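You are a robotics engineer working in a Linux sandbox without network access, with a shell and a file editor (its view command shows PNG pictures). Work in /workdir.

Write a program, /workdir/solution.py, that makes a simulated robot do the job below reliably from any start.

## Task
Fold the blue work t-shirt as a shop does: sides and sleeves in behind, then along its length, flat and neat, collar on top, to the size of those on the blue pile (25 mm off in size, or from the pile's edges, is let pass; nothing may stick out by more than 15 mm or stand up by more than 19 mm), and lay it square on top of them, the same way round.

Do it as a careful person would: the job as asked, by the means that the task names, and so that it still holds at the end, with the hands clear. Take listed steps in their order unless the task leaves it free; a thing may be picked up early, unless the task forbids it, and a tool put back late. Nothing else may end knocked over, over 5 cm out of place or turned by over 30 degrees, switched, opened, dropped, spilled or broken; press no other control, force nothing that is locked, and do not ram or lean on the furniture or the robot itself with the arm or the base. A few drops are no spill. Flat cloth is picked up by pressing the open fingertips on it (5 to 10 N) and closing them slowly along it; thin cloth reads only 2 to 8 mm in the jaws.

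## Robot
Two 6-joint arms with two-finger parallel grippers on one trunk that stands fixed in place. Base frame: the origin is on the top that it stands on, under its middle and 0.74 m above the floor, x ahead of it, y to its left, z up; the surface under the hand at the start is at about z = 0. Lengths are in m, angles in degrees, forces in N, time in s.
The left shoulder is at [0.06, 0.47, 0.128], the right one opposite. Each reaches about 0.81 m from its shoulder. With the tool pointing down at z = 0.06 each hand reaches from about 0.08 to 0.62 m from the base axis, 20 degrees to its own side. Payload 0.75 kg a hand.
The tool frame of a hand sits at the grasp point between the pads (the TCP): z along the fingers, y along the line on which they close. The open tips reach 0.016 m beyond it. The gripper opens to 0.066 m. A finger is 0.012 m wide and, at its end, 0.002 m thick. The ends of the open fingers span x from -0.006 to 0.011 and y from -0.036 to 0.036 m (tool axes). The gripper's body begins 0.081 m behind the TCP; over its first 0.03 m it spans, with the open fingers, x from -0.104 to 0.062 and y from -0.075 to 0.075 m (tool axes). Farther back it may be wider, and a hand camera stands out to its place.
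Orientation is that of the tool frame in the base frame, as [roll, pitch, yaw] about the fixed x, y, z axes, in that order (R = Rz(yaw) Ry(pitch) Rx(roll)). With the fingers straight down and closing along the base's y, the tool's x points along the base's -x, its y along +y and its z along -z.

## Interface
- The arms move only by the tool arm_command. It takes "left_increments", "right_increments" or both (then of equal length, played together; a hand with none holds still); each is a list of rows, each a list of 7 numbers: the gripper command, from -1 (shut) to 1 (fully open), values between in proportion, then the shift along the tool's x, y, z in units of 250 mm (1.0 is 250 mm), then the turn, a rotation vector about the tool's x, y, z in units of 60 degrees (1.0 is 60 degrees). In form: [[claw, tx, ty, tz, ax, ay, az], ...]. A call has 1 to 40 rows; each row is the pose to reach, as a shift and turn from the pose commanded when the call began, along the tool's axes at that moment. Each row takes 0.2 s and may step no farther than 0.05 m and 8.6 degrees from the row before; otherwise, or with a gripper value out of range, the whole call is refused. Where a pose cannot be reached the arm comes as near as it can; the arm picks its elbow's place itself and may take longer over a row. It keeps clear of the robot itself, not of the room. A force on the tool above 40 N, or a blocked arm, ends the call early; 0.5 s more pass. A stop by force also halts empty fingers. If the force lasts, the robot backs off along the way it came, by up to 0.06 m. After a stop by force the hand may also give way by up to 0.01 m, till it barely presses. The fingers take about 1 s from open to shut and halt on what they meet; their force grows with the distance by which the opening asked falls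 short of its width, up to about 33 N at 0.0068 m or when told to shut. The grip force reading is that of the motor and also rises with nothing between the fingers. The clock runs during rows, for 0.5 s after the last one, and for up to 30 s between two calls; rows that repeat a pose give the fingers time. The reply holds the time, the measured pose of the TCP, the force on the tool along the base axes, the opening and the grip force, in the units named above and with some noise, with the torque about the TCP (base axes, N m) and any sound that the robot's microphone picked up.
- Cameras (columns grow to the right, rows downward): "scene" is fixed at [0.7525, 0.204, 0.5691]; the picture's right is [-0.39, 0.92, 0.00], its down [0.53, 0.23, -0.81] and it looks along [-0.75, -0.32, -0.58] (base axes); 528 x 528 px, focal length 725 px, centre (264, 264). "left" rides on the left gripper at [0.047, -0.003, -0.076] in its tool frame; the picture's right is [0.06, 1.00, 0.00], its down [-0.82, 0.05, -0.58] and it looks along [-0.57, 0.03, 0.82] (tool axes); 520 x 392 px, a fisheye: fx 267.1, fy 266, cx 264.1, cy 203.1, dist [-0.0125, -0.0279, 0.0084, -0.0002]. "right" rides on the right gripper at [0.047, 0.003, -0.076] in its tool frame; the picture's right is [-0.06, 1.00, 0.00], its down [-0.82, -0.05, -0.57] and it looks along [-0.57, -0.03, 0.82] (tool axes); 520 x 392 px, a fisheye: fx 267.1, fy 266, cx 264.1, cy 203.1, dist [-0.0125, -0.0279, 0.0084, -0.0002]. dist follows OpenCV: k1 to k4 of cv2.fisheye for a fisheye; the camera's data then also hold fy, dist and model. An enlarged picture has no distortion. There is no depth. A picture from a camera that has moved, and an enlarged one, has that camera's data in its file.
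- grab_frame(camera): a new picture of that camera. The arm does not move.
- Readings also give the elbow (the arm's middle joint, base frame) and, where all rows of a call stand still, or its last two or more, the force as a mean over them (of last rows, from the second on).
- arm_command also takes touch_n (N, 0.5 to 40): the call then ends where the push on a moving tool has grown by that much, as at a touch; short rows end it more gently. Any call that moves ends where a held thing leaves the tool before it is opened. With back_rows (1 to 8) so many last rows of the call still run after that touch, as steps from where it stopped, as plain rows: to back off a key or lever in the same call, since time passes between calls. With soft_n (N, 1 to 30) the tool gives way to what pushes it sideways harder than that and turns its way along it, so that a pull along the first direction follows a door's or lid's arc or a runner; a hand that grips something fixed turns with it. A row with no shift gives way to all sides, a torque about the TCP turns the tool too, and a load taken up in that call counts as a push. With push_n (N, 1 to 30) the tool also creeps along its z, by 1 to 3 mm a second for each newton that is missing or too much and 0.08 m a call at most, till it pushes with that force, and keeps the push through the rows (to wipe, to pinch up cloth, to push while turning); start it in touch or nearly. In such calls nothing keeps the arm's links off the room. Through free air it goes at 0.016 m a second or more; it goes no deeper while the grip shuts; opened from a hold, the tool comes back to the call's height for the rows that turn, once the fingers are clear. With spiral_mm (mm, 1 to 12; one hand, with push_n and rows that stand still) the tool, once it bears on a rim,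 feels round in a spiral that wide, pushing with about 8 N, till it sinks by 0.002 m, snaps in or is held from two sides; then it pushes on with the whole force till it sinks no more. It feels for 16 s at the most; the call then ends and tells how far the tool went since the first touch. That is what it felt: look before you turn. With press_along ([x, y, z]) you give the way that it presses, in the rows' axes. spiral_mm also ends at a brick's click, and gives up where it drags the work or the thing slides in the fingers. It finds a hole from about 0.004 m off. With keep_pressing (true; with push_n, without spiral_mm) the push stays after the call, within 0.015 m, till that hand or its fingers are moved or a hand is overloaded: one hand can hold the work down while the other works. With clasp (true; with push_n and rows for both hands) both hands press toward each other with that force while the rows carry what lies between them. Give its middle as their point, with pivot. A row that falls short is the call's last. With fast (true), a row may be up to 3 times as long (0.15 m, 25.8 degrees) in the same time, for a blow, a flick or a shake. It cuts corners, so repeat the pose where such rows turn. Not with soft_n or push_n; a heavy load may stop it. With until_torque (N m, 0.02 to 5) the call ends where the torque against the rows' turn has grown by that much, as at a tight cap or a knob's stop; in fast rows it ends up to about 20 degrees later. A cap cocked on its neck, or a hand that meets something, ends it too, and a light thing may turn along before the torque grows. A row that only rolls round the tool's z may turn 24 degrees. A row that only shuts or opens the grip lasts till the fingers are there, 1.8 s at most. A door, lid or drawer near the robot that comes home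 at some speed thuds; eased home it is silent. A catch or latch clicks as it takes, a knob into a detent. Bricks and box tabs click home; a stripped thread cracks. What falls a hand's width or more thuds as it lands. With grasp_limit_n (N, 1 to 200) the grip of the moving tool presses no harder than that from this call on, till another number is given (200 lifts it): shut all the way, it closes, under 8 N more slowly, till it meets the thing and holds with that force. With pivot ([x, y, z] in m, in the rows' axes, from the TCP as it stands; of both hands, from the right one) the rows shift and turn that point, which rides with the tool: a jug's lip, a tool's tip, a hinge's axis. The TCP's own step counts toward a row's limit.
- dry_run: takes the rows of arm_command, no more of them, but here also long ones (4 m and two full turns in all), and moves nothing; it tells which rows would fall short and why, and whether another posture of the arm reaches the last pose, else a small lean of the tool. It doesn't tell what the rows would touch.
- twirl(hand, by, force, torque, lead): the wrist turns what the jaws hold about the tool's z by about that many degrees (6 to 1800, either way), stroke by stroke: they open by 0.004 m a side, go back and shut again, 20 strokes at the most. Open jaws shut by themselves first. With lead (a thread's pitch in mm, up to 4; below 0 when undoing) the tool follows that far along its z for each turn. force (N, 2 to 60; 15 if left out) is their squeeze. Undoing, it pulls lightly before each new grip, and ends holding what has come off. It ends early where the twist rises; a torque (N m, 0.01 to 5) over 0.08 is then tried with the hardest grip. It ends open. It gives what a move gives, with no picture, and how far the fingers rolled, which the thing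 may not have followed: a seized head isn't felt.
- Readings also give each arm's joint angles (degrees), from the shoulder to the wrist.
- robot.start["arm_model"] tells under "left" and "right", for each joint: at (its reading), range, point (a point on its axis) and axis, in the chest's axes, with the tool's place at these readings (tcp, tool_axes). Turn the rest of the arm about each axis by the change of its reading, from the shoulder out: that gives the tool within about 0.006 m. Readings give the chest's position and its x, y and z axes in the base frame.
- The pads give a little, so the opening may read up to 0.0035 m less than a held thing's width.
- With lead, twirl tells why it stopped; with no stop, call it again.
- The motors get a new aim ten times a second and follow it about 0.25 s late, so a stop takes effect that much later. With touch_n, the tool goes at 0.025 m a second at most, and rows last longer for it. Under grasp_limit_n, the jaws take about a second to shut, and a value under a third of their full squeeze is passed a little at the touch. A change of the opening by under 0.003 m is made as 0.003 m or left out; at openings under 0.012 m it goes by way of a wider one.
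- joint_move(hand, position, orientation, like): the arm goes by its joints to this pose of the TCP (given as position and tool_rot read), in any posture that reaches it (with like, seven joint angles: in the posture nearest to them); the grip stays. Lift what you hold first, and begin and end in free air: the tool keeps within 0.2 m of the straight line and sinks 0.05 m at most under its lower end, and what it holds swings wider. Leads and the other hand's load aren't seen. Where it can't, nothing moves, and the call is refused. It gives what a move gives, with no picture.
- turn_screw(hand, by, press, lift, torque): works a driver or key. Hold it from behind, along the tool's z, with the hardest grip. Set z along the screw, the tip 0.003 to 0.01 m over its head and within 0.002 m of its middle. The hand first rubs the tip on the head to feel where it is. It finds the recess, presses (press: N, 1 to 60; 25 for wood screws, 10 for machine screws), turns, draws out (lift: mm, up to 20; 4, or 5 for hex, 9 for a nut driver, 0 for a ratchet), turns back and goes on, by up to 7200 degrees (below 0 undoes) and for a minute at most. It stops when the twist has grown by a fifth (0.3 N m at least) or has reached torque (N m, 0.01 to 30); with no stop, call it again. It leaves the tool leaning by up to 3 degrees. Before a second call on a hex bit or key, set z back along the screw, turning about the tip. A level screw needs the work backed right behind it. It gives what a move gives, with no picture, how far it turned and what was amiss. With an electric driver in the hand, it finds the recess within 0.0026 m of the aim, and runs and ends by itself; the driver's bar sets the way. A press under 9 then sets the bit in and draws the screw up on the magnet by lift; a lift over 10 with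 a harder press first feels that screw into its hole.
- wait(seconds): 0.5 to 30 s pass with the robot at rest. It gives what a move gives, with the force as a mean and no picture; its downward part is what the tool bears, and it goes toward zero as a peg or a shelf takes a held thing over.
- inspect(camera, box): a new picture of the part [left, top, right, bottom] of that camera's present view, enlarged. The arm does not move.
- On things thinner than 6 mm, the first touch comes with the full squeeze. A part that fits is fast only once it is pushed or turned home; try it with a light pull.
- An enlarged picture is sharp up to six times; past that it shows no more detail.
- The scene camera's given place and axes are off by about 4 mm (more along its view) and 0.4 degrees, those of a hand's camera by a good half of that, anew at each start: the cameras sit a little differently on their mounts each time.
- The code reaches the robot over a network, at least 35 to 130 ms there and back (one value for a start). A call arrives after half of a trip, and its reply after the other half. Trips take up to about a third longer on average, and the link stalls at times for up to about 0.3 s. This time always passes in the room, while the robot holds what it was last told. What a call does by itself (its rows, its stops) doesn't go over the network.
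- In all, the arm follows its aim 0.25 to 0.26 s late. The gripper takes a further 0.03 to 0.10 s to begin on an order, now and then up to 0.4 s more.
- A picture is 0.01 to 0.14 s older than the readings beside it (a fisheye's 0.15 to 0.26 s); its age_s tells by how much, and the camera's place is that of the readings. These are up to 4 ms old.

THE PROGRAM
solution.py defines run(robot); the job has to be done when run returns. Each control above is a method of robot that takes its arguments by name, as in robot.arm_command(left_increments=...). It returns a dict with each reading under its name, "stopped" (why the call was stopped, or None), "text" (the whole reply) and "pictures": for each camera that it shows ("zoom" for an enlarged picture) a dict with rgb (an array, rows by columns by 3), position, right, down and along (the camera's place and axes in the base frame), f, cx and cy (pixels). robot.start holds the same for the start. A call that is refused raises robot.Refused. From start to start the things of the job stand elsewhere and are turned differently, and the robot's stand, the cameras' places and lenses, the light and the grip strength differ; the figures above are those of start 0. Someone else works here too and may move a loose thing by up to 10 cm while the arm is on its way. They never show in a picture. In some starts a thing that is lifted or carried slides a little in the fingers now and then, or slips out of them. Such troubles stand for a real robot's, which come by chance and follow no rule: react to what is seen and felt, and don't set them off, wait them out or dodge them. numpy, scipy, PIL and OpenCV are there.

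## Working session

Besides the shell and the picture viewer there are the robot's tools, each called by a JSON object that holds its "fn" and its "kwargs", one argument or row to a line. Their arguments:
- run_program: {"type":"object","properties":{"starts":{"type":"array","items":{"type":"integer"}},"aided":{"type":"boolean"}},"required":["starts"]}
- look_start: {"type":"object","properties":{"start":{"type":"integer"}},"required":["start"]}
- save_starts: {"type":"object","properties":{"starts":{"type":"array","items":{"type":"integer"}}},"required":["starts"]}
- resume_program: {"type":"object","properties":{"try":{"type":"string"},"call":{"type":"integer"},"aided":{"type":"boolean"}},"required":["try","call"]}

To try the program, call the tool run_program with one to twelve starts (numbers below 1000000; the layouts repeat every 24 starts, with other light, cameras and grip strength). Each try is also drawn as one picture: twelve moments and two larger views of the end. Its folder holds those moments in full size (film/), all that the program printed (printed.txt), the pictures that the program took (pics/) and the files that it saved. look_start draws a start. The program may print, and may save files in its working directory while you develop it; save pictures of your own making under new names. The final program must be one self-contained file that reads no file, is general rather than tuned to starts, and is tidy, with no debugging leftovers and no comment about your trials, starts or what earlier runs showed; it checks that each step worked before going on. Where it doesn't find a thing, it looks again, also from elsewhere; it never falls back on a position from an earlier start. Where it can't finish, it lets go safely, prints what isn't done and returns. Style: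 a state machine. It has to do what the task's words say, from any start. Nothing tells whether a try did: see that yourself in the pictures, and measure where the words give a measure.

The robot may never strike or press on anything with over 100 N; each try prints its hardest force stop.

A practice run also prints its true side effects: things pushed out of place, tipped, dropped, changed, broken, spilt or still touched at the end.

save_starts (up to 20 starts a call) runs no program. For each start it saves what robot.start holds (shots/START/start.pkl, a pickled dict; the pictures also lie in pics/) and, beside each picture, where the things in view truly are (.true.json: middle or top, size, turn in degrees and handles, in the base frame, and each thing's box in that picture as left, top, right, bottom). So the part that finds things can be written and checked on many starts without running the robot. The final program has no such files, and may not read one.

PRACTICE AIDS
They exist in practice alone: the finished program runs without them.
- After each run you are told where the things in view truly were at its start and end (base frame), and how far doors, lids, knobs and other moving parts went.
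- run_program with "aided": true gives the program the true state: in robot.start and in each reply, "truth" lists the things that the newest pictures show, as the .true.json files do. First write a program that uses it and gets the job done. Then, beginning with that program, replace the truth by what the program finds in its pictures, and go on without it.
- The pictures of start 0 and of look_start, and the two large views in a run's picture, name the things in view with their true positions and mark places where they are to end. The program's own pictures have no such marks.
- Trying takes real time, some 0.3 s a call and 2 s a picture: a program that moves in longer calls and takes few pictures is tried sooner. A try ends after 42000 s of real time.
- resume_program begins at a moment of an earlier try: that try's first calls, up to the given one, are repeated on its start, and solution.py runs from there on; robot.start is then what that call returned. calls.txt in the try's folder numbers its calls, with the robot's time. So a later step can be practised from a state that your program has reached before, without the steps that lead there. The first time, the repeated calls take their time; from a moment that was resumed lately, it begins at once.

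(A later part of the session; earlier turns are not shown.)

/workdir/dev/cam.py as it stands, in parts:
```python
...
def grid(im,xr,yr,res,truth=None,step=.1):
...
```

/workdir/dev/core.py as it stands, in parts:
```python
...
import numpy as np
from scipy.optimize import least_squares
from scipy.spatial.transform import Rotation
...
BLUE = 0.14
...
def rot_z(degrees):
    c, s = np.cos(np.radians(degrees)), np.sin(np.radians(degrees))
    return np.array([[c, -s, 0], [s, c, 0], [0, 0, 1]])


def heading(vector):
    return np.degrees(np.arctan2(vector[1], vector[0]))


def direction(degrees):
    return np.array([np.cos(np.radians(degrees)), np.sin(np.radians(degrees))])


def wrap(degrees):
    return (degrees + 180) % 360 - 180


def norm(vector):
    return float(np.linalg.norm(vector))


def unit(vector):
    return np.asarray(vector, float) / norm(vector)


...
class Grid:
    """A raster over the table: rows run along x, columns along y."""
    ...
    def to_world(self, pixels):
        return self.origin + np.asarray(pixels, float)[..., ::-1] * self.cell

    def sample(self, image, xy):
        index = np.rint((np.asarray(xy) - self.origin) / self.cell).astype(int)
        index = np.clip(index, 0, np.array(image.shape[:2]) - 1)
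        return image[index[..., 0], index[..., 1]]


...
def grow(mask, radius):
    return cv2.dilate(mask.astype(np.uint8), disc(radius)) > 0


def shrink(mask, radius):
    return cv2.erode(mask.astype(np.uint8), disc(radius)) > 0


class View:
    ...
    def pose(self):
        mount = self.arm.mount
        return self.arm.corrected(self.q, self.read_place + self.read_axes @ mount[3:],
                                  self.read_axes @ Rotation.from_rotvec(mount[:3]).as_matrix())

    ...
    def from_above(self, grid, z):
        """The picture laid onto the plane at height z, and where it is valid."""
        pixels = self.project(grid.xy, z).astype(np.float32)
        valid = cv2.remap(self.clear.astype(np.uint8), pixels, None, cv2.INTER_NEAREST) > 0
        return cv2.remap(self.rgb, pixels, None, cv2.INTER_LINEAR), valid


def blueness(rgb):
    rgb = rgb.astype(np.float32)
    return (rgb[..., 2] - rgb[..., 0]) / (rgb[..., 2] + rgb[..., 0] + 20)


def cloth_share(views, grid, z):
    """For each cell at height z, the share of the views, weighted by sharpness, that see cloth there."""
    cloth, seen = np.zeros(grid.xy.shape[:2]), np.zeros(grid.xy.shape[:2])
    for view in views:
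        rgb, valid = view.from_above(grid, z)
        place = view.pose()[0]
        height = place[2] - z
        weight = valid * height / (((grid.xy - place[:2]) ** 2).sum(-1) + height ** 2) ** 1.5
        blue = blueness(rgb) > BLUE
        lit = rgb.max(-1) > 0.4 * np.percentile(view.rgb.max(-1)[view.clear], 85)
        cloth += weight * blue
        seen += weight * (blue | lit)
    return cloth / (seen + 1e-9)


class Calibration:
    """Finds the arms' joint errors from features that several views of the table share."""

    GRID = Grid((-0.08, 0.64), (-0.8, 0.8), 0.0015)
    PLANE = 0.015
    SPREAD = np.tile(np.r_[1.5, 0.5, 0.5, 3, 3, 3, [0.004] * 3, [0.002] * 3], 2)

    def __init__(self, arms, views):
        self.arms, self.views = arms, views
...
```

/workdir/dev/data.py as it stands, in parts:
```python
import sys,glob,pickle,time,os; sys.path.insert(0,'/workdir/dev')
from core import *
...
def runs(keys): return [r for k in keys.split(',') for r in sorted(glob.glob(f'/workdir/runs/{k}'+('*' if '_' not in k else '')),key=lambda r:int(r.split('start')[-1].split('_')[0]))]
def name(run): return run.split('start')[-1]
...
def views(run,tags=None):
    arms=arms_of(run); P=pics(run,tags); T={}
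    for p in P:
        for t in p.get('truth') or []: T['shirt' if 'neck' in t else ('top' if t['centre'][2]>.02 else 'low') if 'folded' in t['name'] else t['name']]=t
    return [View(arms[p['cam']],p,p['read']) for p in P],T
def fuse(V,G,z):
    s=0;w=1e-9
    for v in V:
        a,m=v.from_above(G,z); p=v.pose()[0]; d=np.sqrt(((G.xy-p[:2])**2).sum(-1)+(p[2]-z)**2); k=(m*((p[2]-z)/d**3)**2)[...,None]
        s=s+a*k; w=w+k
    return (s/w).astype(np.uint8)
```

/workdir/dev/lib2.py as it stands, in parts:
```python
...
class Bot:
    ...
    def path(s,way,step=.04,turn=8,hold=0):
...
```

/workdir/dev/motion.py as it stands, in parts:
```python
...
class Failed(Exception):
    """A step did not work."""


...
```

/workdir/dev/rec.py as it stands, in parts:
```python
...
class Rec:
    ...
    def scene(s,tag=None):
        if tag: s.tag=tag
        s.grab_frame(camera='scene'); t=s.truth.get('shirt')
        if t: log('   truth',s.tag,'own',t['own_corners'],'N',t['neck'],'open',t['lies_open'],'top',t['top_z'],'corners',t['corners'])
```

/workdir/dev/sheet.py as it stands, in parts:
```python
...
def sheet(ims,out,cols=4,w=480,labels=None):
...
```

View /workdir/viz/s.png

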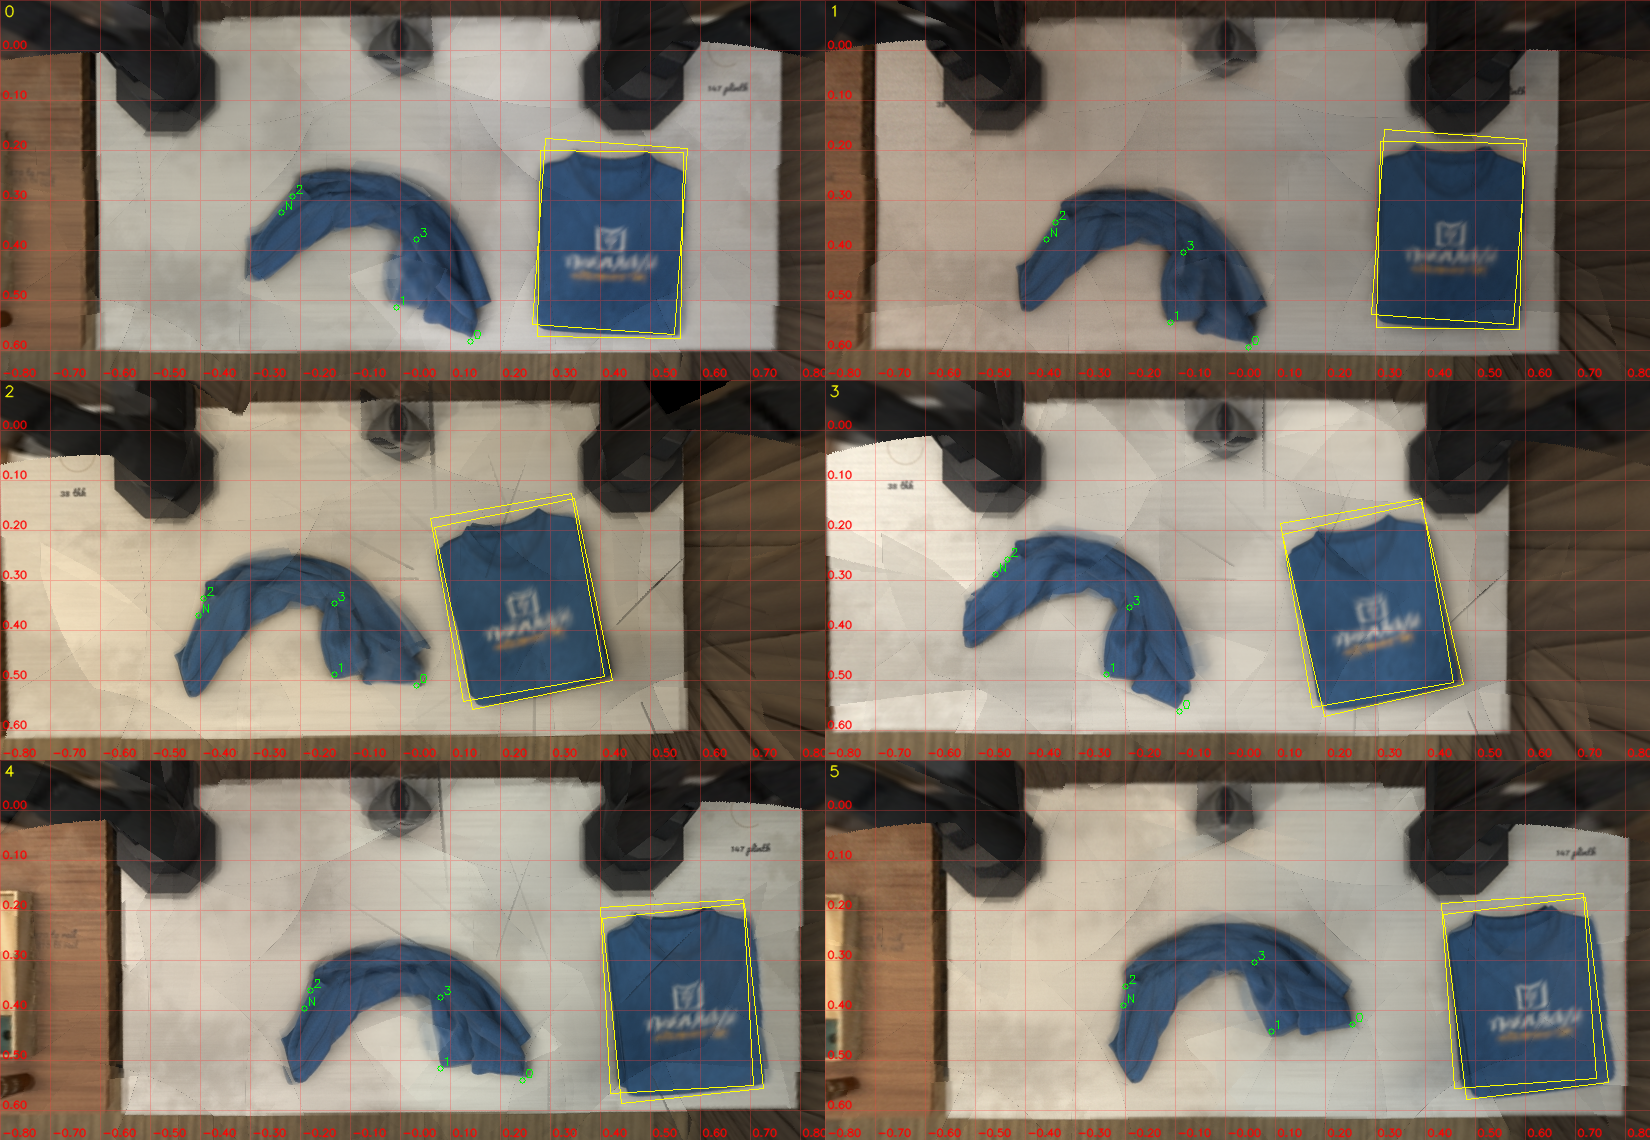

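View /workdir/runs/021_start171/film.png

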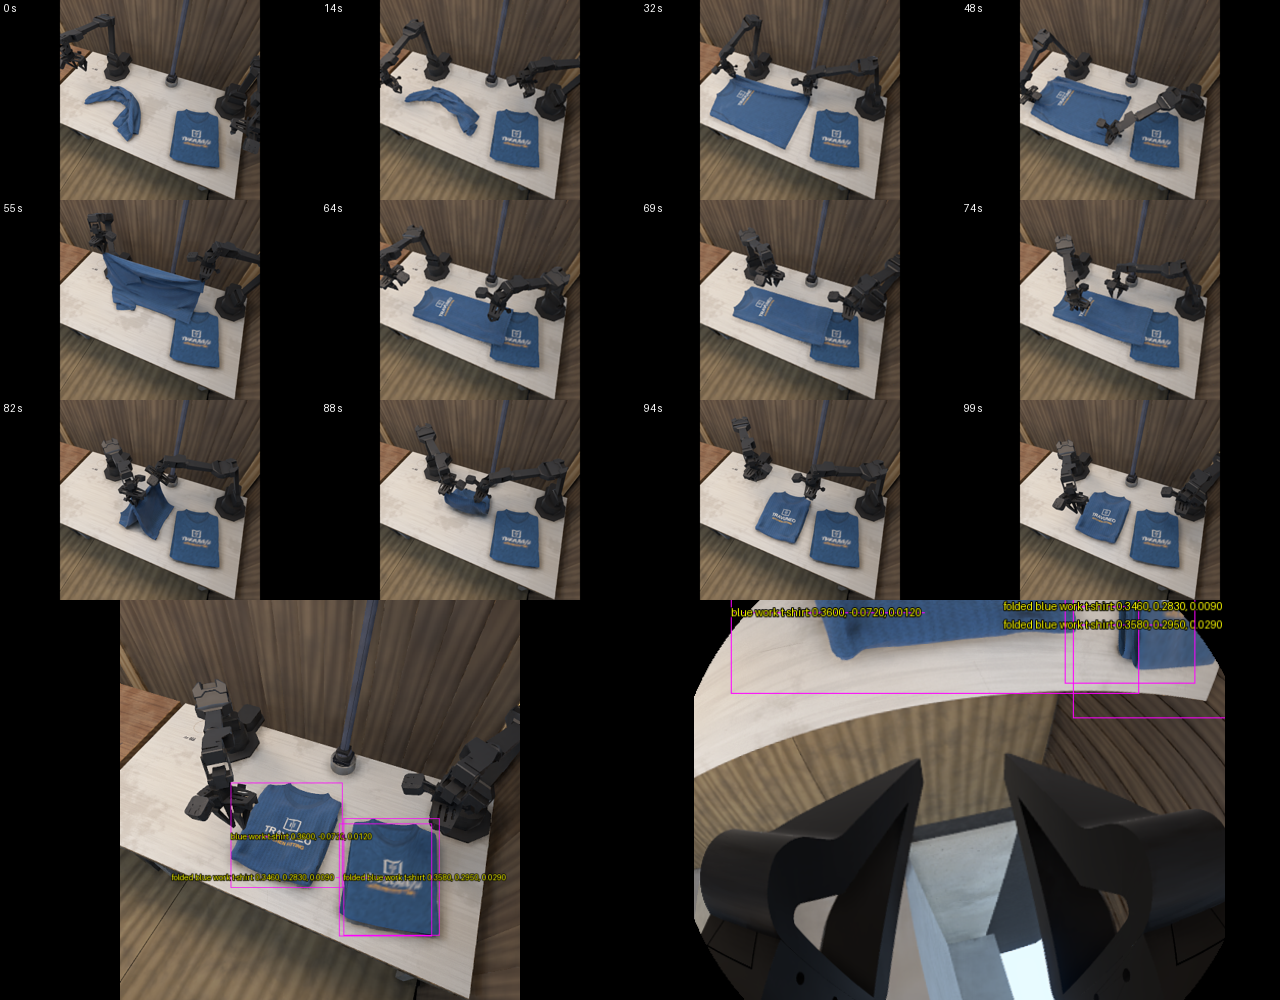

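```bash
cd /workdir; cat > dev/find.py <<'E'
from core import *


# ----------------------------------------------------------------- finding

class Failed(Exception):
    """A step did not work."""


class Outline:
    """A closed outline, counter-clockwise and with evenly spaced points."""

    SPACING = 0.002

    def __init__(self, grid, mask):
        self.grid, self.mask = grid, mask
        contour = max(cv2.findContours(mask.astype(np.uint8), cv2.RETR_EXTERNAL, cv2.CHAIN_APPROX_NONE)[0], key=len)
        points = gaussian_filter1d(grid.to_world(contour[:, 0]), 1.5, axis=0, mode="wrap")
        if cv2.contourArea(points.astype(np.float32), True) < 0:
            points = points[::-1]
        run = np.r_[0, np.cumsum(np.linalg.norm(np.diff(points, axis=0), axis=1))]
        self.points = np.column_stack([np.interp(np.arange(0, run[-1], self.SPACING), run, part) for part in points.T])
        self.cells = grid.xy[mask]

    def turning(self, reach):
        """By how many degrees the outline turns at each point; corners are above zero, notches below."""
        steps = int(reach / self.SPACING)
        before = self.points - np.roll(self.points, steps, 0)
        return wrap(heading(np.roll(before, -steps, 0).T) - heading(before.T))

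    def corners(self, least, reach=0.024):
        turning = self.turning(reach)
        peaks = turning == maximum_filter1d(turning, int(reach / self.SPACING) * 2 + 1, mode="wrap")
        return np.flatnonzero(peaks & (turning > least))

    def cloth_round(self, point, radius):
        return self.cells[np.linalg.norm(self.cells - point, axis=1) < radius]

    def inward(self, point, radius=0.04):
        return unit(self.cloth_round(point, radius).mean(0) - point)

    def bay(self):
        """The index of the deepest point of the largest hollow, and those of the ends of its mouth."""
        pixels = np.rint(self.points * 1e4).astype(np.int32)
        hull = np.sort(cv2.convexHull(pixels, returnPoints=False).ravel())
        best = 0, 0, 0, 0
        for first, last in zip(hull, np.r_[hull[1:], hull[0] + len(pixels)]):
            span = np.arange(first, last + 1) % len(pixels)
            inward = direction(heading(self.points[span[-1]] - self.points[first]) + 90)
            depth = (self.points[span] - self.points[first]) @ inward
            best = max(best, (depth.max(), span[depth.argmax()], first, span[-1]))
        return best[1:]


def patches(mask, least_cells):
    """The connected parts of a mask without their holes, the largest first."""
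    contours = cv2.findContours(mask.astype(np.uint8), cv2.RETR_EXTERNAL, cv2.CHAIN_APPROX_NONE)[0]
    return [cv2.drawContours(np.zeros(mask.shape, np.uint8), [contour], -1, 1, -1) > 0
            for contour in sorted(contours, key=cv2.contourArea, reverse=True)
            if cv2.contourArea(contour) >= least_cells]


class Box:
    """A rectangle on the table; its heading runs along its length, from the collar to the fold."""

    def __init__(self, centre, heading, length, width):
        self.centre, self.heading, self.length, self.width = np.array(centre, float), heading, length, width

    def axes(self):
        return rot_z(self.heading)[:2, :2]

    def point(self, along, left):
        return self.centre + self.axes() @ [along, left]

    def own(self, xy):
        return (xy - self.centre) @ self.axes()

    def gap(self, xy):
        """How far points lie outside; below zero they are inside."""
        return (np.abs(self.own(xy)) - [self.length / 2, self.width / 2]).max(-1)

    def corners(self):
        return np.array([self.point(i * self.length / 2, j * self.width / 2) for i in (-1, 1) for j in (-1, 1)])

    def moved(self, centre, heading):
        return Box(centre, heading, self.length, self.width)
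E
cat > /tmp/a.py <<'E'
import sys; sys.path.insert(0,'/workdir/dev')
from data import *
import core,find
from scipy.ndimage import gaussian_filter1d,maximum_filter1d
find.gaussian_filter1d=gaussian_filter1d; find.maximum_filter1d=maximum_filter1d
from find import *
ims=[];L=[]
G=Grid((.06,.66),(-.86,.86),.002)
for r in runs('017,018'):
    V,T=views(r,'survey'); t=time.time(); S=cloth_share(V,G,.006); M=grow(shrink(S>.7,2),2)
    P=patches(M,2000); P.sort(key=lambda m:G.xy[m][:,1].mean()); O=Outline(G,P[0]); d,a,b=O.bay()
    im=fuse(V,G,.006); px=lambda q:tuple(np.rint((np.array(q[:2])-G.origin)/G.cell).astype(int)[::-1].tolist())
    for m in P: cv2.drawContours(im,cv2.findContours(m.astype(np.uint8),0,1)[0],-1,(255,255,0),1)
    tr=O.turning(.024)
    for i in O.corners(35): cv2.circle(im,px(O.points[i]),3,(255,0,0),1); cv2.putText(im,str(int(tr[i])),px(O.points[i]+[.025,0]),0,.35,(255,0,0))
    for i in (d,a,b): cv2.circle(im,px(O.points[i]),5,(0,255,255),1)
    cv2.circle(im,px(T['shirt']['own_corners'][1]),2,(0,255,0),-1)
    c=px(G.xy[P[0]].mean(0)); ims.append(im[50:,max(c[0]-170,0):max(c[0]-170,0)+340]); L.append(name(r)); 
print(time.time()-t,T['shirt'])
sheet(ims,'viz/s.png',5,340,L)
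E
python /tmp/a.py
```

```text
1.1234972476959229 {'name': 'blue work t-shirt', 'centre': [0.361, -0.145, 0.021], 'corners': [[0.605, 0.006, 0.012], [0.404, 0.019, 0.001], [0.237, -0.289, 0.025], [0.43, -0.416, 0.001]], 'top_z': 0.081, 'own_corners': [[0.605, 0.006, 0.012], [0.517, -0.133, 0.002], [0.27, -0.31, 0.008], [0.389, -0.076, 0.035]], 'lies_open': 0.23, 'neck': [0.298, -0.335, 0.002]}
```

View /workdir/viz/s.png

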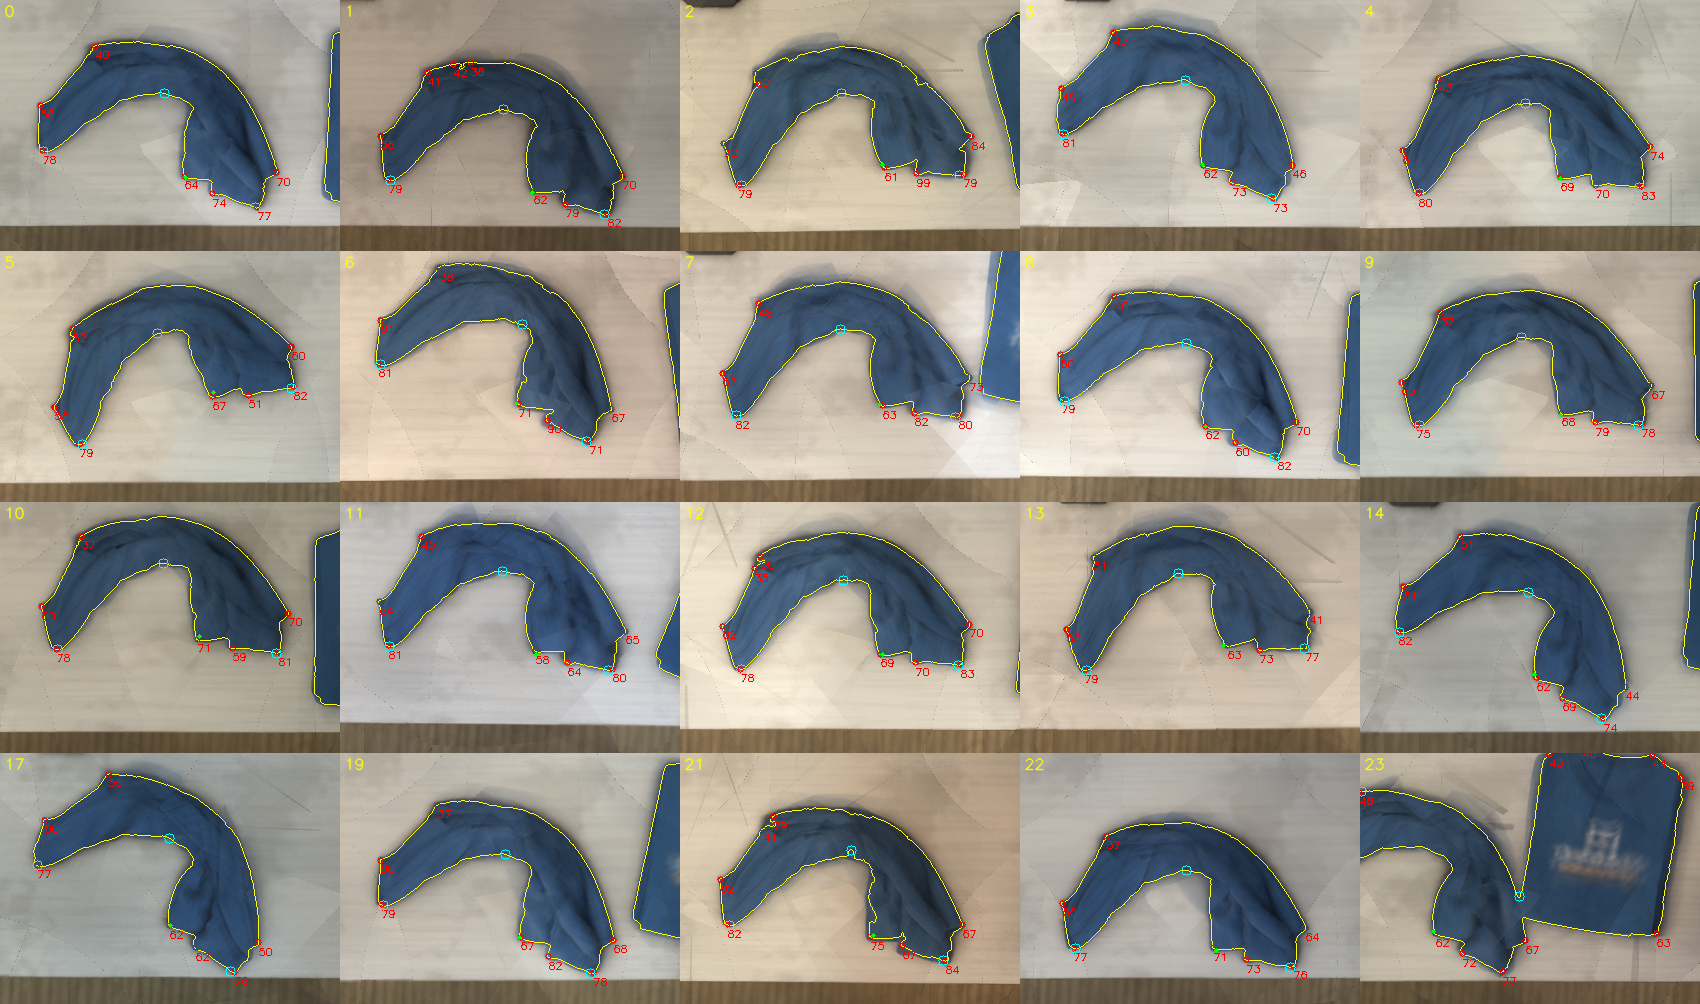

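```bash
cd /workdir; python - <<'E'
import re
s=open('dev/core.py').read()
s=s.replace("from scipy.optimize","from scipy.ndimage import gaussian_filter1d, maximum_filter1d\nfrom scipy.optimize")
old=s[s.index("def cloth_share"):s.index("class Calibration")]
new='''class Chart:
    """What several views show on the plane at height z, each weighted by its sharpness there."""

    GRID = Grid((0.04, 0.68), (-0.88, 0.88), 0.002)

    def __init__(self, views, z, grid=GRID):
        self.grid = grid
        cloth, bare, dark = (np.zeros(grid.xy.shape[:2]) for _ in range(3))
        for view in views:
            rgb, valid = view.from_above(grid, z)
            place = view.pose()[0]
            height = place[2] - z
            weight = valid * height / (((grid.xy - place[:2]) ** 2).sum(-1) + height ** 2) ** 1.5
            blue = blueness(rgb) > BLUE
            lit = rgb.max(-1) > 0.4 * np.percentile(view.rgb.max(-1)[view.clear], 85)
            cloth += weight * blue
            bare += weight * (lit & ~blue)
            dark += weight * ~(lit | blue)
        self.share = cloth / (cloth + bare + 1e-9)
        self.seen = cloth + bare > 0.5
        self.dark = dark > cloth + bare

    def cloth(self, agreement=0.7):
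        return grow(shrink(shrink(grow(self.seen & (self.share > agreement), 3), 3), 2), 2)


'''
s=s.replace(old,new)
open('dev/core.py','w').write(s)
s=open('dev/motion.py').read()
s=s.replace('from core import *','from find import *').replace('''class Failed(Exception):
    """A step did not work."""


''','')
open('dev/motion.py','w').write(s)
E
cat >> dev/find.py <<'E'


def reach_of_cloth(chart, mask, starts, way, span):
    """How far the cloth goes from each start in one direction; nan where its edge is not seen."""
    steps = np.arange(0, span, 0.001)
    rays = starts[:, None] + steps[:, None] * way
    first = chart.grid.sample(mask, rays).argmin(1)
    beyond = starts + (steps[first] + 0.004)[:, None] * way
    return np.where((first > 0) & chart.grid.sample(chart.seen, beyond), steps[first] - 0.0005, np.nan)


def edge_offsets(chart, mask, box, side, slack=0.035):
    """Along one side of a box, given as its outward normal: the places, and the cloth's edge from the centre."""
    normal, tangent = np.array(side), np.array([-side[1], side[0]])
    half = np.array([box.length, box.width]) / 2
    places = np.linspace(-0.75, 0.75, 41) * abs(half @ tangent)
    depth = abs(half @ normal) - slack
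    starts = box.centre + (places[:, None] * tangent + depth * normal) @ box.axes().T
    offsets = depth + reach_of_cloth(chart, mask, starts, box.axes() @ normal, 2 * slack)
    return places[~np.isnan(offsets)], offsets[~np.isnan(offsets)]


FOLD, COLLAR, LEFT_SIDE, RIGHT_SIDE = (1, 0), (-1, 0), (0, 1), (0, -1)


def fit_box(chart, mask, box, resize):
    """Settles a box on the edges of a folded shirt that are in view; None if they are too few."""
    for slack in (0.04, 0.025, 0.02):
        edges = {side: edge_offsets(chart, mask, box, side, slack) for side in (FOLD, LEFT_SIDE, RIGHT_SIDE)}
        edges = {side: edge for side, edge in edges.items() if len(edge[0]) >= 14}
        if FOLD not in edges or len(edges) < (3 if resize else 2):
            return None
        slopes = [np.median((offsets[len(places) // 2:][:len(places) // 2] - offsets[:len(places) // 2])
                            / (places[len(places) // 2:][:len(places) // 2] - places[:len(places) // 2]))
                  for places, offsets in edges.values()]
        slope = np.average(slopes, weights=[np.ptp(places) ** 2 for places, _ in edges.values()])
        far = {side: np.median(offsets - slope * places) for side, (places, offsets) in edges.items()}
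        length, width = box.length, box.width
        if resize:
            collar = edge_offsets(chart, mask, box, COLLAR, 0.05)[1]
            if len(collar) < 14:
                return None
            length, width = far[FOLD] + np.percentile(collar, 92), far[LEFT_SIDE] + far[RIGHT_SIDE]
        left = np.mean([side[1] * (far[side] - width / 2) for side in far if side != FOLD])
        box = Box(box.point(far[FOLD] - length / 2, left), box.heading - np.degrees(slope), length, width)
    return box


def filled(mask):
    return np.any([np.zeros_like(mask)] + patches(mask, 500), axis=0)


def discover_pile(chart):
    """The pile is the broadest patch of cloth; of its two ends the collar's is the uneven one."""
    mask = filled(chart.cloth())
    depth = cv2.distanceTransform(mask.astype(np.uint8), cv2.DIST_L2, 5)
    if depth.max() * chart.grid.cell < 0.1:
        return None
    spine = patches(depth > 0.8 * depth.max(), 1)[0]
    corners = cv2.boxPoints(cv2.minAreaRect(chart.grid.xy[spine].astype(np.float32)))
    across, along = sorted((corners[1] - corners[0], corners[2] - corners[1]), key=norm)
    rim = 1.6 * depth.max() * chart.grid.cell
    box = Box(corners.mean(0), heading(along), norm(along) + rim, norm(across) + rim)
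    ends = [edge_offsets(chart, mask, box, side, 0.05) for side in (FOLD, COLLAR)]
    if min(len(places) for places, _ in ends) < 14:
        return None
    uneven = [np.std(offsets - np.polyval(np.polyfit(places, offsets, 1), places)) for places, offsets in ends]
    return fit_box(chart, mask, box.moved(box.centre, wrap(box.heading + 180 * (uneven[0] > uneven[1]))), True)


def track_box(chart, box, shift=0.12, turn=24):
    """Finds a known folded shirt again near where it is expected."""
    mask = filled(chart.cloth())
    worth = np.where(mask, 1.0, np.where(chart.seen, -1.0, 0.0))
    ring = [(i, j) for i in np.linspace(-1, 1, 13) for j in np.linspace(-1, 1, 9) if max(i, abs(j)) == 1 and i > -0.8]
    half = np.array([box.length, box.width]) / 2
    steps = np.arange(-shift, shift + 0.001, 0.008)
    shifts = np.stack(np.meshgrid(steps, steps), -1).reshape(-1, 1, 2)
    best = -np.inf, None
    for change in np.arange(-turn, turn + 1, 3):
        trial = box.moved(box.centre, box.heading + change)
        inner, outer = (chart.grid.sample(worth, box.centre + shifts + (ring * (half + rim)) @ trial.axes().T).mean(1)
                        for rim in (-0.012, 0.012))
        score = 2 * inner - outer - 0.5 * np.linalg.norm(shifts[:, 0], axis=1) - 0.001 * abs(change)
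        if score.max() > best[0]:
            best = score.max(), trial.moved(box.centre + shifts[score.argmax(), 0], trial.heading)
    return fit_box(chart, mask, best[1], False) if best[0] > 1.8 else None


def right_end_of_table(chart):
    """Going right from the middle, the y at which the light table top ends."""
    x, y = chart.grid.xy[:, 0, 0], chart.grid.xy[0, :, 1]
    ended = (chart.dark | ~chart.seen)[(x > 0.25) & (x < 0.55)].mean(0) > 0.6
    return y[ended & (y < -0.3)].max(initial=y[0])


def loose_shirt(chart, pile, agreement=0.7):
    """The outline of the largest patch of cloth beside the pile, if all of it is in view."""
    found = patches(grow(shrink(chart.cloth(agreement) & (pile.gap(chart.grid.xy) > 0.014), 3), 3), 5000)
    return Outline(chart.grid, found[0]) if found else None


def ends_of_heap(heap):
    """The shoulder and the hem corner of one side of a shirt that was dropped in a curved heap.

    The shoulder is the tip of the narrow end. From there round the inside of the curve, the hem
    corner is the first corner of the broad end.
    """
    deepest, *mouth = heap.bay()
    narrow = min(mouth, key=lambda end: len(heap.cloth_round(heap.points[end], 0.16)))
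    way = 1 if narrow == mouth[0] else -1
    count, corners = len(heap.points), heap.corners(50)
    if not len(corners):
        return None
    shoulder = min(corners, key=lambda corner: norm(heap.points[corner] - heap.points[narrow]))
    hem = min(corners, key=lambda corner: way * (corner - deepest) % count)
    return (heap.points[shoulder], heap.points[hem]) if shoulder != hem else None
E
sed -i 's/^from core import \*/from find import */' dev/data.py
cat > /tmp/a.py <<'E'
import sys; sys.path.insert(0,'/workdir/dev')
from data import *
ims=[];L=[]
for r in runs('017,018'):
    V,T=views(r,'survey'); t=time.time(); C=Chart(V,.028); B=discover_pile(C); C0=Chart(V,.004)
    B2=track_box(C,B.moved(B.centre+[.05,-.07],B.heading+10))
    O=loose_shirt(C0,B); S,H=ends_of_heap(O); top,low=T['top'],T.get('low',T['top'])
    print(name(r),'pile',B.centre,'%.1f %.3f %.3f'%(B.heading,B.length,B.width),'top',B.own(np.array(top['centre'][:2])),'%.1f'%(top['yaw']-90-B.heading),'low',B.own(np.array(low['centre'][:2])),'%.1f'%(low['yaw']-90-B.heading),'trk %.3f'%norm(B2.centre-B.centre),'end %.3f'%right_end_of_table(C0),'S',S,'H',H,'%.3f'%norm(H-T['shirt']['own_corners'][1][:2]),'%.1f'%(time.time()-t))
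E
python /tmp/a.py
```

```text
0 pile [0.388 0.42 ] -1.5 0.350 0.279 top [-0.  0.] 0.5 low [-0.016 -0.001] -2.5 trk 0.001 end -0.618 S [ 0.46  -0.295] H [ 0.513 -0.008] 0.002 1.4
1 pile [0.373 0.449] -1.3 0.355 0.279 top [-0.003  0.   ] 0.3 low [-0.02  -0.002] -2.7 trk 0.001 end -0.720 S [ 0.519 -0.399] H [ 0.542 -0.107] 0.004 1.4
2 pile [0.353 0.247] 13.0 0.350 0.275 top [-0.006  0.   ] -1.0 low [-0.021 -0.008] -3.0 trk 0.000 end -0.816 S [ 0.531 -0.418] H [ 0.494 -0.126] 0.008 1.3
3 pile [0.364 0.294] 12.1 0.348 0.276 top [-0.006  0.002] 0.9 low [-0.021 -0.007] -2.1 trk 0.000 end -0.818 S [ 0.427 -0.516] H [ 0.491 -0.236] 0.004 1.3
4 pile [0.38  0.566] 4.8 0.357 0.284 top [ 0.006 -0.002] 1.2 low [-0.009 -0.013] -1.8 trk 0.000 end -0.566 S [ 0.547 -0.204] H [0.515 0.079] 0.002 1.3
5 pile [0.38  0.601] 5.8 0.359 0.290 top [-0.004  0.   ] 1.2 low [-0.02  -0.012] -1.8 trk 0.000 end -0.566 S [ 0.548 -0.177] H [0.451 0.088] 0.010 1.4
6 pile [0.374 0.456] 8.5 0.347 0.275 top [-0.004 -0.004] -0.5 low [-0.02  -0.017] -2.5 trk 0.000 end -0.664 S [ 0.386 -0.272] H [0.466 0.009] 0.006 1.4
7 pile [0.297 0.236] -7.7 0.345 0.277 top [-0.005 -0.003] -1.3 low [-0.021 -0.005] -3.3 trk 0.000 end -0.816 S [ 0.489 -0.418] H [ 0.468 -0.126] 0.007 1.3
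8 pile [0.415 0.385] -4.5 0.350 0.279 top [-0.009  0.004] 1.5 low [-0.024  0.002] -0.5 trk 0.000 end -0.720 S [ 0.457 -0.318] H [ 0.509 -0.032] 0.001 1.4
9 pile [0.372 0.544] 1.2 0.354 0.281 top [ 0.003 -0.003] 0.8 low [-0.012 -0.009] -1.2 trk 0.000 end -0.570 S [ 0.51 -0.15] H [0.485 0.138] 0.002 1.4
10 pile [0.388 0.451] 1.5 0.349 0.278 top [-0.009 -0.001] -0.5 low [-0.027 -0.005] -2.5 trk 0.001 end -0.618 S [ 0.453 -0.209] H [0.434 0.075] 0.006 1.3
11 pile [0.369 0.306] -19.4 0.348 0.278 top [-0.003  0.006] 0.4 low [-0.014 -0.007] -1.6 trk 0.000 end -0.818 S [ 0.447 -0.416] H [ 0.458 -0.12 ] 0.005 1.3
12 pile [0.388 0.527] -3.6 0.355 0.281 top [ 0. -0.] 0.6 low [-0.016 -0.   ] -2.4 trk 0.000 end -0.618 S [ 0.494 -0.182] H [0.464 0.1  ] 0.004 1.4
13 pile [0.367 0.327] -10.4 0.341 0.273 top [-0.004 -0.001] 0.4 low [-0.018 -0.006] -2.6 trk 0.000 end -0.814 S [ 0.496 -0.461] H [ 0.447 -0.175] 0.009 1.4
14 pile [0.329 0.229] -4.5 0.346 0.275 top [-0.01  0.  ] -0.5 low [-0.027  0.002] -3.5 trk 0.001 end -0.816 S [ 0.419 -0.499] H [ 0.512 -0.223] 0.010 1.4
17 pile [0.364 0.29 ] -5.2 0.349 0.276 top [-0.001  0.002] 0.2 low [-0.019  0.003] -1.8 trk 0.000 end -0.820 S [ 0.384 -0.523] H [ 0.503 -0.258] 0.002 1.4
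19 pile [0.365 0.412] -10.9 0.346 0.279 top [-0.002 -0.002] -0.1 low [-0.017 -0.007] -2.1 trk 0.000 end -0.664 S [ 0.463 -0.26 ] H [0.531 0.022] 0.006 1.3
21 pile [0.399 0.548] 6.7 0.355 0.282 top [-0.006  0.006] 1.3 low [-0.021 -0.008] -0.7 trk 0.000 end -0.620 S [ 0.503 -0.228] H [0.524 0.056] 0.009 1.2
22 pile [0.352 0.534] -0.6 0.357 0.283 top [0.004 0.001] 0.6 low [-0.013 -0.003] -2.4 trk 0.001 end -0.618 S [ 0.549 -0.231] H [0.55  0.049] 0.009 1.2
23 pile [0.336 0.209] -8.5 0.346 0.276 top [-0.007 -0.   ] -0.5 low [-0.023 -0.003] -2.5 trk 0.001 end -0.820 S [ 0.428 -0.409] H [ 0.52  -0.129] 0.005 1.2
```

```bash
cd /workdir; cat dev/mo.py; cat dev/lib2.py | sed -n 1,60p | grep -n "def lean" -A10; python dev/mo.py 015 laid 4 420 0.05 0.68 -0.75 0.2 0.003; ls runs/015_start171 | head -30
```

```text
import sys,glob,pickle,os; sys.path.insert(0,'/workdir/dev')
from cam import *; from sheet import *
a=sys.argv[1:]
runs=[r for k in a[0].split(',') for r in sorted(glob.glob(f'/workdir/runs/{k}'+('*' if '_' not in k else '')))]
fs=[f for run in runs for f in sorted(glob.glob(run+'/p*.pkl')) if any(k in os.path.basename(f) for k in a[1].split(','))]
cols=int(a[2]); w=int(a[3]); r=[float(x) for x in a[4:]]; r=r or [-.15,.75,-.8,.8]; z=r[4] if len(r)>4 else 0
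res=(r[3]-r[2])/w
ims=[]
for f in fs:
    p=pickle.load(open(f,'rb')); ims.append(grid(ortho(p,r[:2],r[2:4],res,z),r[:2],r[2:4],res,p.get('truth')))
sheet(ims,'/workdir/viz/s.png',cols,w,[f.split('/')[-2].split('start')[1]+' '+os.path.basename(f)[:-4] for f in fs])
cal.pk
calls.txt
film
film.png
hist.pkl
log.txt
p01_H1_right.pkl
p02_put_scene.pkl
p03_near_scene.pkl
p04_near_left.pkl
p05_near_right.pkl
p06_SH_left.pkl
p07_SH_right.pkl
p08_up_scene.pkl
p09_laid_scene.pkl
p10_laid_left.pkl
p11_laid_right.pkl
p12_side_left.pkl
p13_side_right.pkl
p14_hang2_scene.pkl
p15_flap1_scene.pkl
p16_down_scene.pkl
p17_strip_scene.pkl
p18_strip_left.pkl
p19_strip_right.pkl
p20_fold_left.pkl
p21_fold_right.pkl
p22_hang3_scene.pkl
p23_down3_scene.pkl
p24_end_scene.pkl
```

View /workdir/viz/s.png

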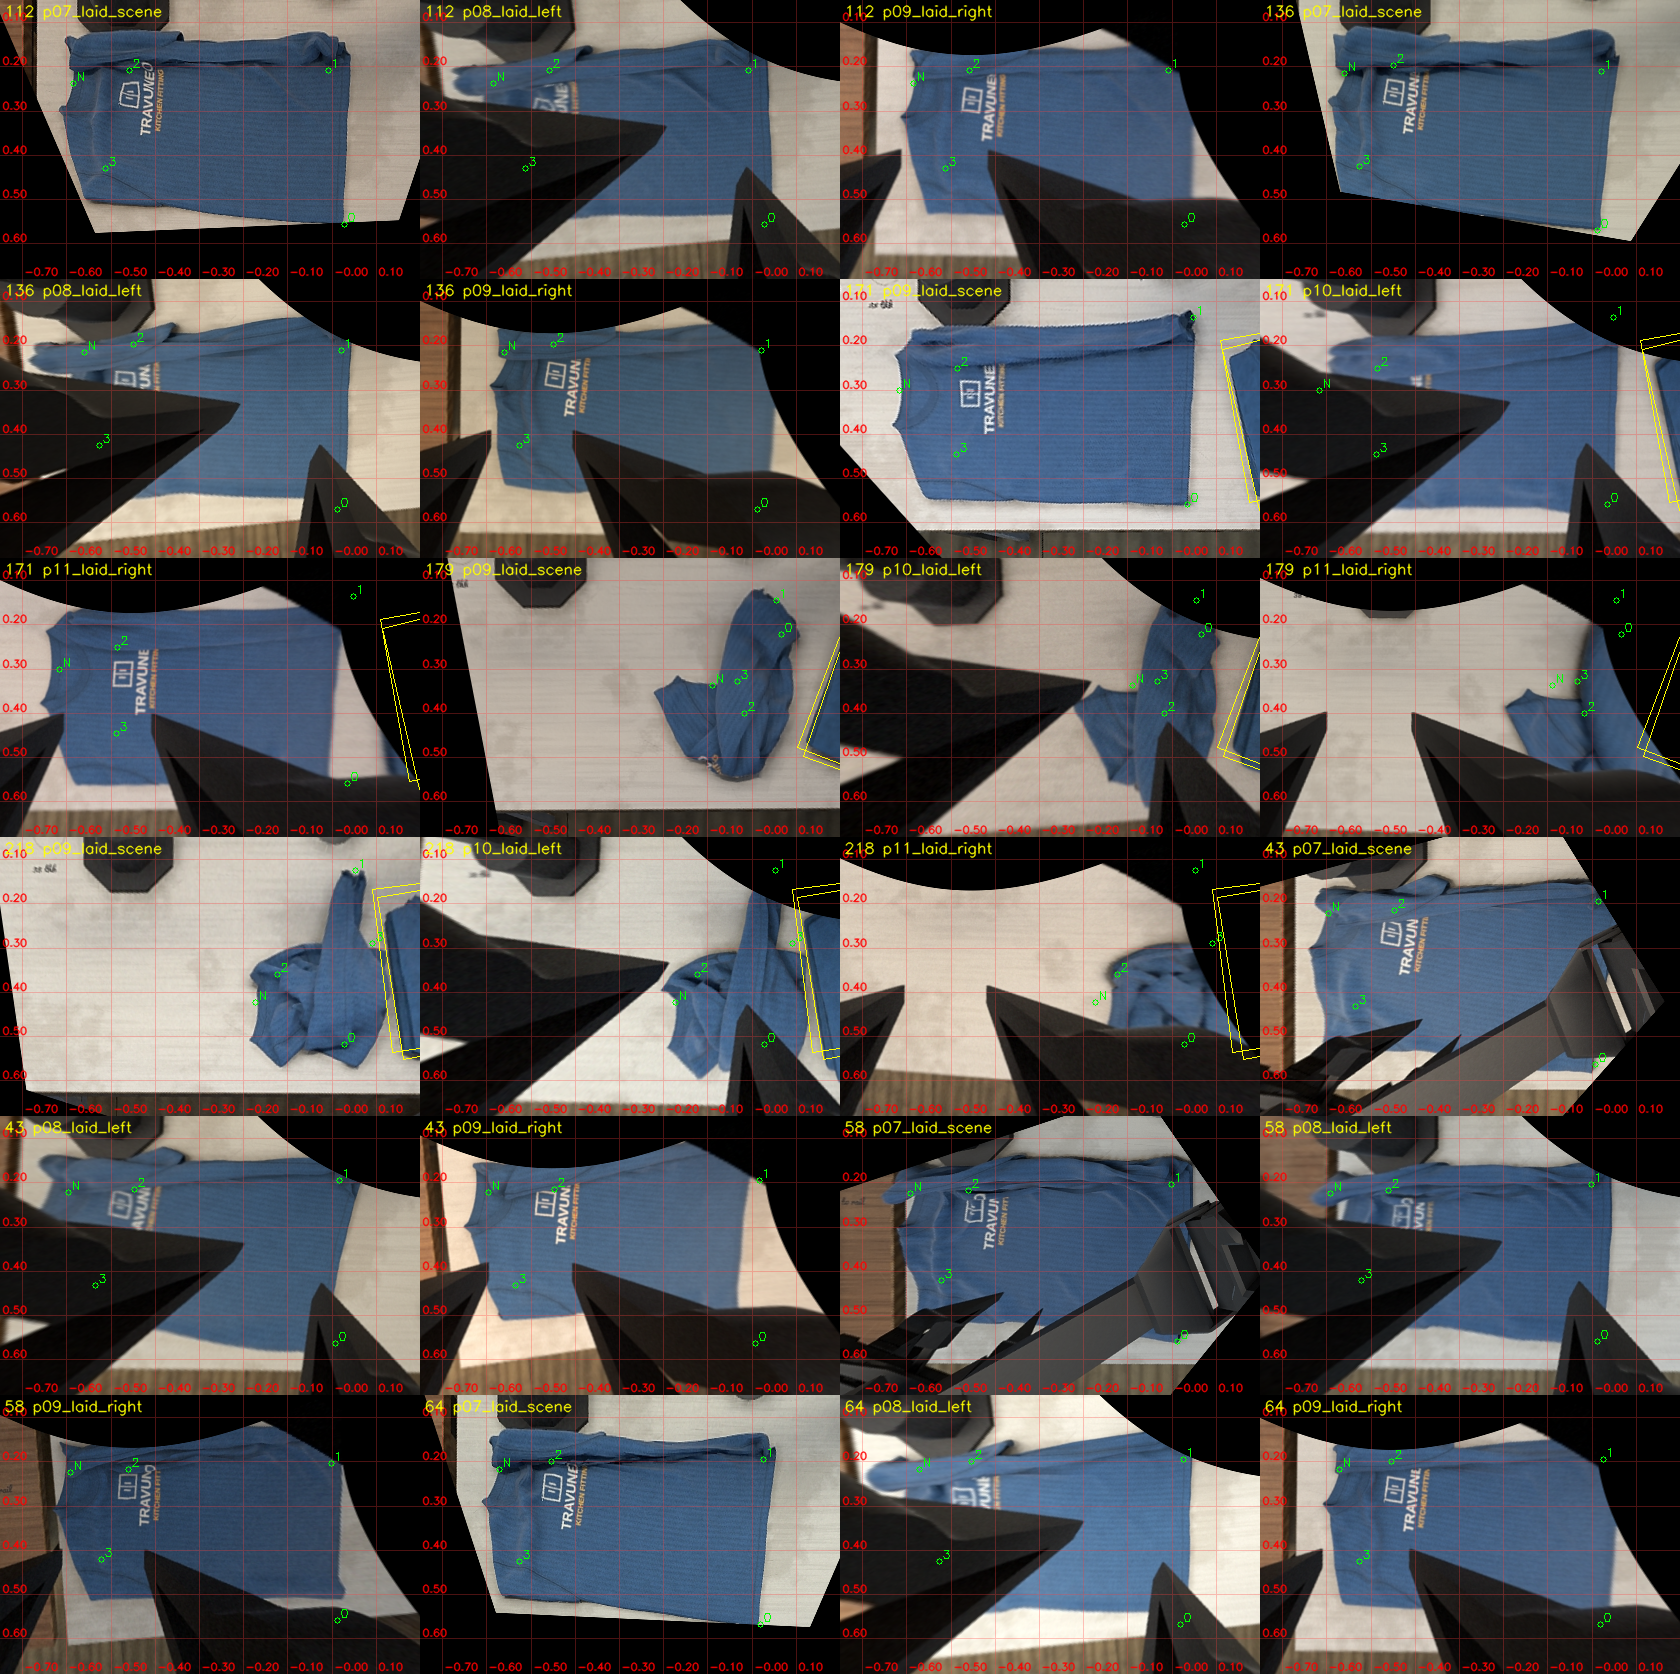

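```bash
cd /workdir; python dev/mo.py 015 put 3 450 0.05 0.68 -0.65 0.3 0.01; for s in 171 179 218; do head -12 runs/015_start$s/log.txt | cut -c1-200 | grep -v "^ *pile" | head -9; done
```

```text
[2 t=3.7 real=5] above L [0.199 0.252 0.248] d[-1  2 -2] F[-2  3 -2] w0.066 R [ 0.478 -0.219  0.049] d[2 0 3] F[0 0 3] w0.055
[4 t=4.7 real=23] pressed L [0.199 0.252 0.248] d[-1  2 -2] F[-1  2  0] w0.066 R [ 0.478 -0.219  0.017] d[3 0 6] F[ 2  1 10] w0.055
[5 t=7.1 real=75] shut L [0.199 0.252 0.248] d[-1  2 -2] F[-1  2 -1] w0.066 R [ 0.475 -0.21   0.018] d[0 9 7] F[ 5  7 12] w0.004
[9 t=14.0 real=202] put L [0.199 0.252 0.248] d[-1  2 -2] F[-1  2  0] w0.066 R [ 0.412 -0.515  0.149] d[-1  0 -1] F[-7  1 -2] w0.043
   truth [[0.478, 0.03, 0.025], [0.321, 0.02, 0.016], [0.253, -0.428, 0.008], [0.316, -0.123, 0.045]] N [0.28, -0.454, 0.002] open 0.22 top 0.069
[13 t=16.1 real=205] near L [0.332 0.008 0.145] d[ 2  3 -5] F[-8 12 -5] w0.066 R [ 0.412 -0.515  0.149] d[-1  0 -1] F[-6  1 -2] w0.043
   truth [[0.478, 0.03, 0.025], [0.321, 0.02, 0.016], [0.253, -0.428, 0.008], [0.316, -0.123, 0.045]] N [0.28, -0.454, 0.002] open 0.22 top 0.069
[14 t=17.7 real=206] above L [0.334 0.004 0.047] d[3 1 1] F[ 0 -2  4] w0.055 R [ 0.418 -0.516  0.05 ] d[3 0 4] F[1 0 3] w0.055
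[17 t=19.0 real=227] pressed L [0.335 0.002 0.019] d[6 0 8] F[ 3 -4 15] w0.055 R [ 0.416 -0.516  0.018] d[4 0 6] F[ 2  1 12] w0.0548
[2 t=3.4 real=5] above L [0.199 0.252 0.25 ] d[-1  2  0] F[0 0 2] w0.066 R [ 0.45  -0.101  0.05 ] d[2 3 4] F[1 2 3] w0.055
[4 t=4.4 real=22] pressed L [0.199 0.252 0.25 ] d[-1  2  0] F[0 1 2] w0.066 R [ 0.451 -0.102  0.02 ] d[ 4  4 12] F[ 3  4 15] w0.055
[5 t=6.6 real=68] shut L [0.199 0.252 0.25 ] d[-1  2  0] F[1 0 2] w0.066 R [ 0.446 -0.095  0.02 ] d[-1 11 11] F[ 1  5 12] w0.0043
[9 t=13.7 real=212] put L [0.199 0.252 0.25 ] d[-1  2  0] F[-1  1  2] w0.066 R [ 0.446 -0.408  0.148] d[ 1 -1 -2] F[-8 -1 -2] w0.0432
   truth [[0.425, 0.126, 0.021], [0.328, 0.115, 0.03], [0.269, -0.336, 0.009], [0.287, -0.019, 0.045]] N [0.295, -0.363, 0.002] open 0.22 top 0.06
[13 t=15.4 real=215] near L [0.336 0.102 0.148] d[-2  2 -2] F[-6 10 -3] w0.066 R [ 0.446 -0.408  0.148] d[ 1 -1 -2] F[-8 -1 -3] w0.0432
   truth [[0.425, 0.126, 0.021], [0.328, 0.115, 0.03], [0.269, -0.336, 0.009], [0.287, -0.019, 0.045]] N [0.295, -0.363, 0.002] open 0.22 top 0.06
[14 t=17.0 real=223] above L [0.339 0.099 0.047] d[0 1 1] F[ 0 -2  4] w0.055 R [ 0.45  -0.407  0.051] d[3 0 5] F[ 2 -1  3] w0.0552
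[17 t=18.1 real=254] pressed L [0.343 0.095 0.026] d[ 4 -3 14] F[-1  0 19] w0.0547 R [ 0.446 -0.407  0.017] d[2 1 7] F[-1  0 11] w0.0547
[2 t=4.1 real=6] above L [0.199 0.252 0.248] d[-1  2 -2] F[-2  5 -4] w0.0659 R [ 0.472 -0.116  0.048] d[1 0 2] F[2 2 3] w0.055
[4 t=5.2 real=30] pressed L [0.199 0.252 0.248] d[-1  2 -2] F[-3  4 -3] w0.0659 R [ 0.473 -0.115  0.022] d[ 3  2 12] F[ 5  4 16] w0.0547
[5 t=10.9 real=158] shut L [0.199 0.252 0.248] d[-1  2 -2] F[-3  4 -5] w0.0659 R [ 0.469 -0.109  0.02 ] d[-1  8 10] F[-7 -3 10] w0.0061
[9 t=18.3 real=299] put L [0.199 0.252 0.248] d[-1  2 -2] F[-2  3 -4] w0.0659 R [ 0.506 -0.417  0.149] d[-2  0 -1] F[-10  -2  -3] w0.0429
   truth [[0.442, 0.118, 0.004], [0.348, 0.101, 0.032], [0.323, -0.356, 0.01], [0.32, -0.038, 0.048]] N [0.35, -0.382, 0.002] open 0.22 top 0.069
[13 t=20.3 real=303] near L [0.357 0.087 0.148] d[-2  1 -2] F[-6  8 -2] w0.0659 R [ 0.506 -0.417  0.149] d[-2  0 -1] F[-5 -1 -1] w0.0429
   truth [[0.442, 0.118, 0.004], [0.348, 0.101, 0.032], [0.323, -0.356, 0.01], [0.32, -0.038, 0.048]] N [0.35, -0.382, 0.002] open 0.22 top 0.069
[14 t=22.1 real=313] above L [0.361 0.085 0.049] d[1 0 3] F[ 0 -1  3] w0.055 R [ 0.512 -0.416  0.05 ] d[3 1 4] F[ 3 -1  3] w0.0549
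[17 t=23.7 real=349] pressed L [0.364 0.081 0.026] d[ 6 -4 16] F[-1  0 21] w0.055 R [ 0.51  -0.417  0.017] d[3 2 7] F[ 0  0 12] w0.0547
```

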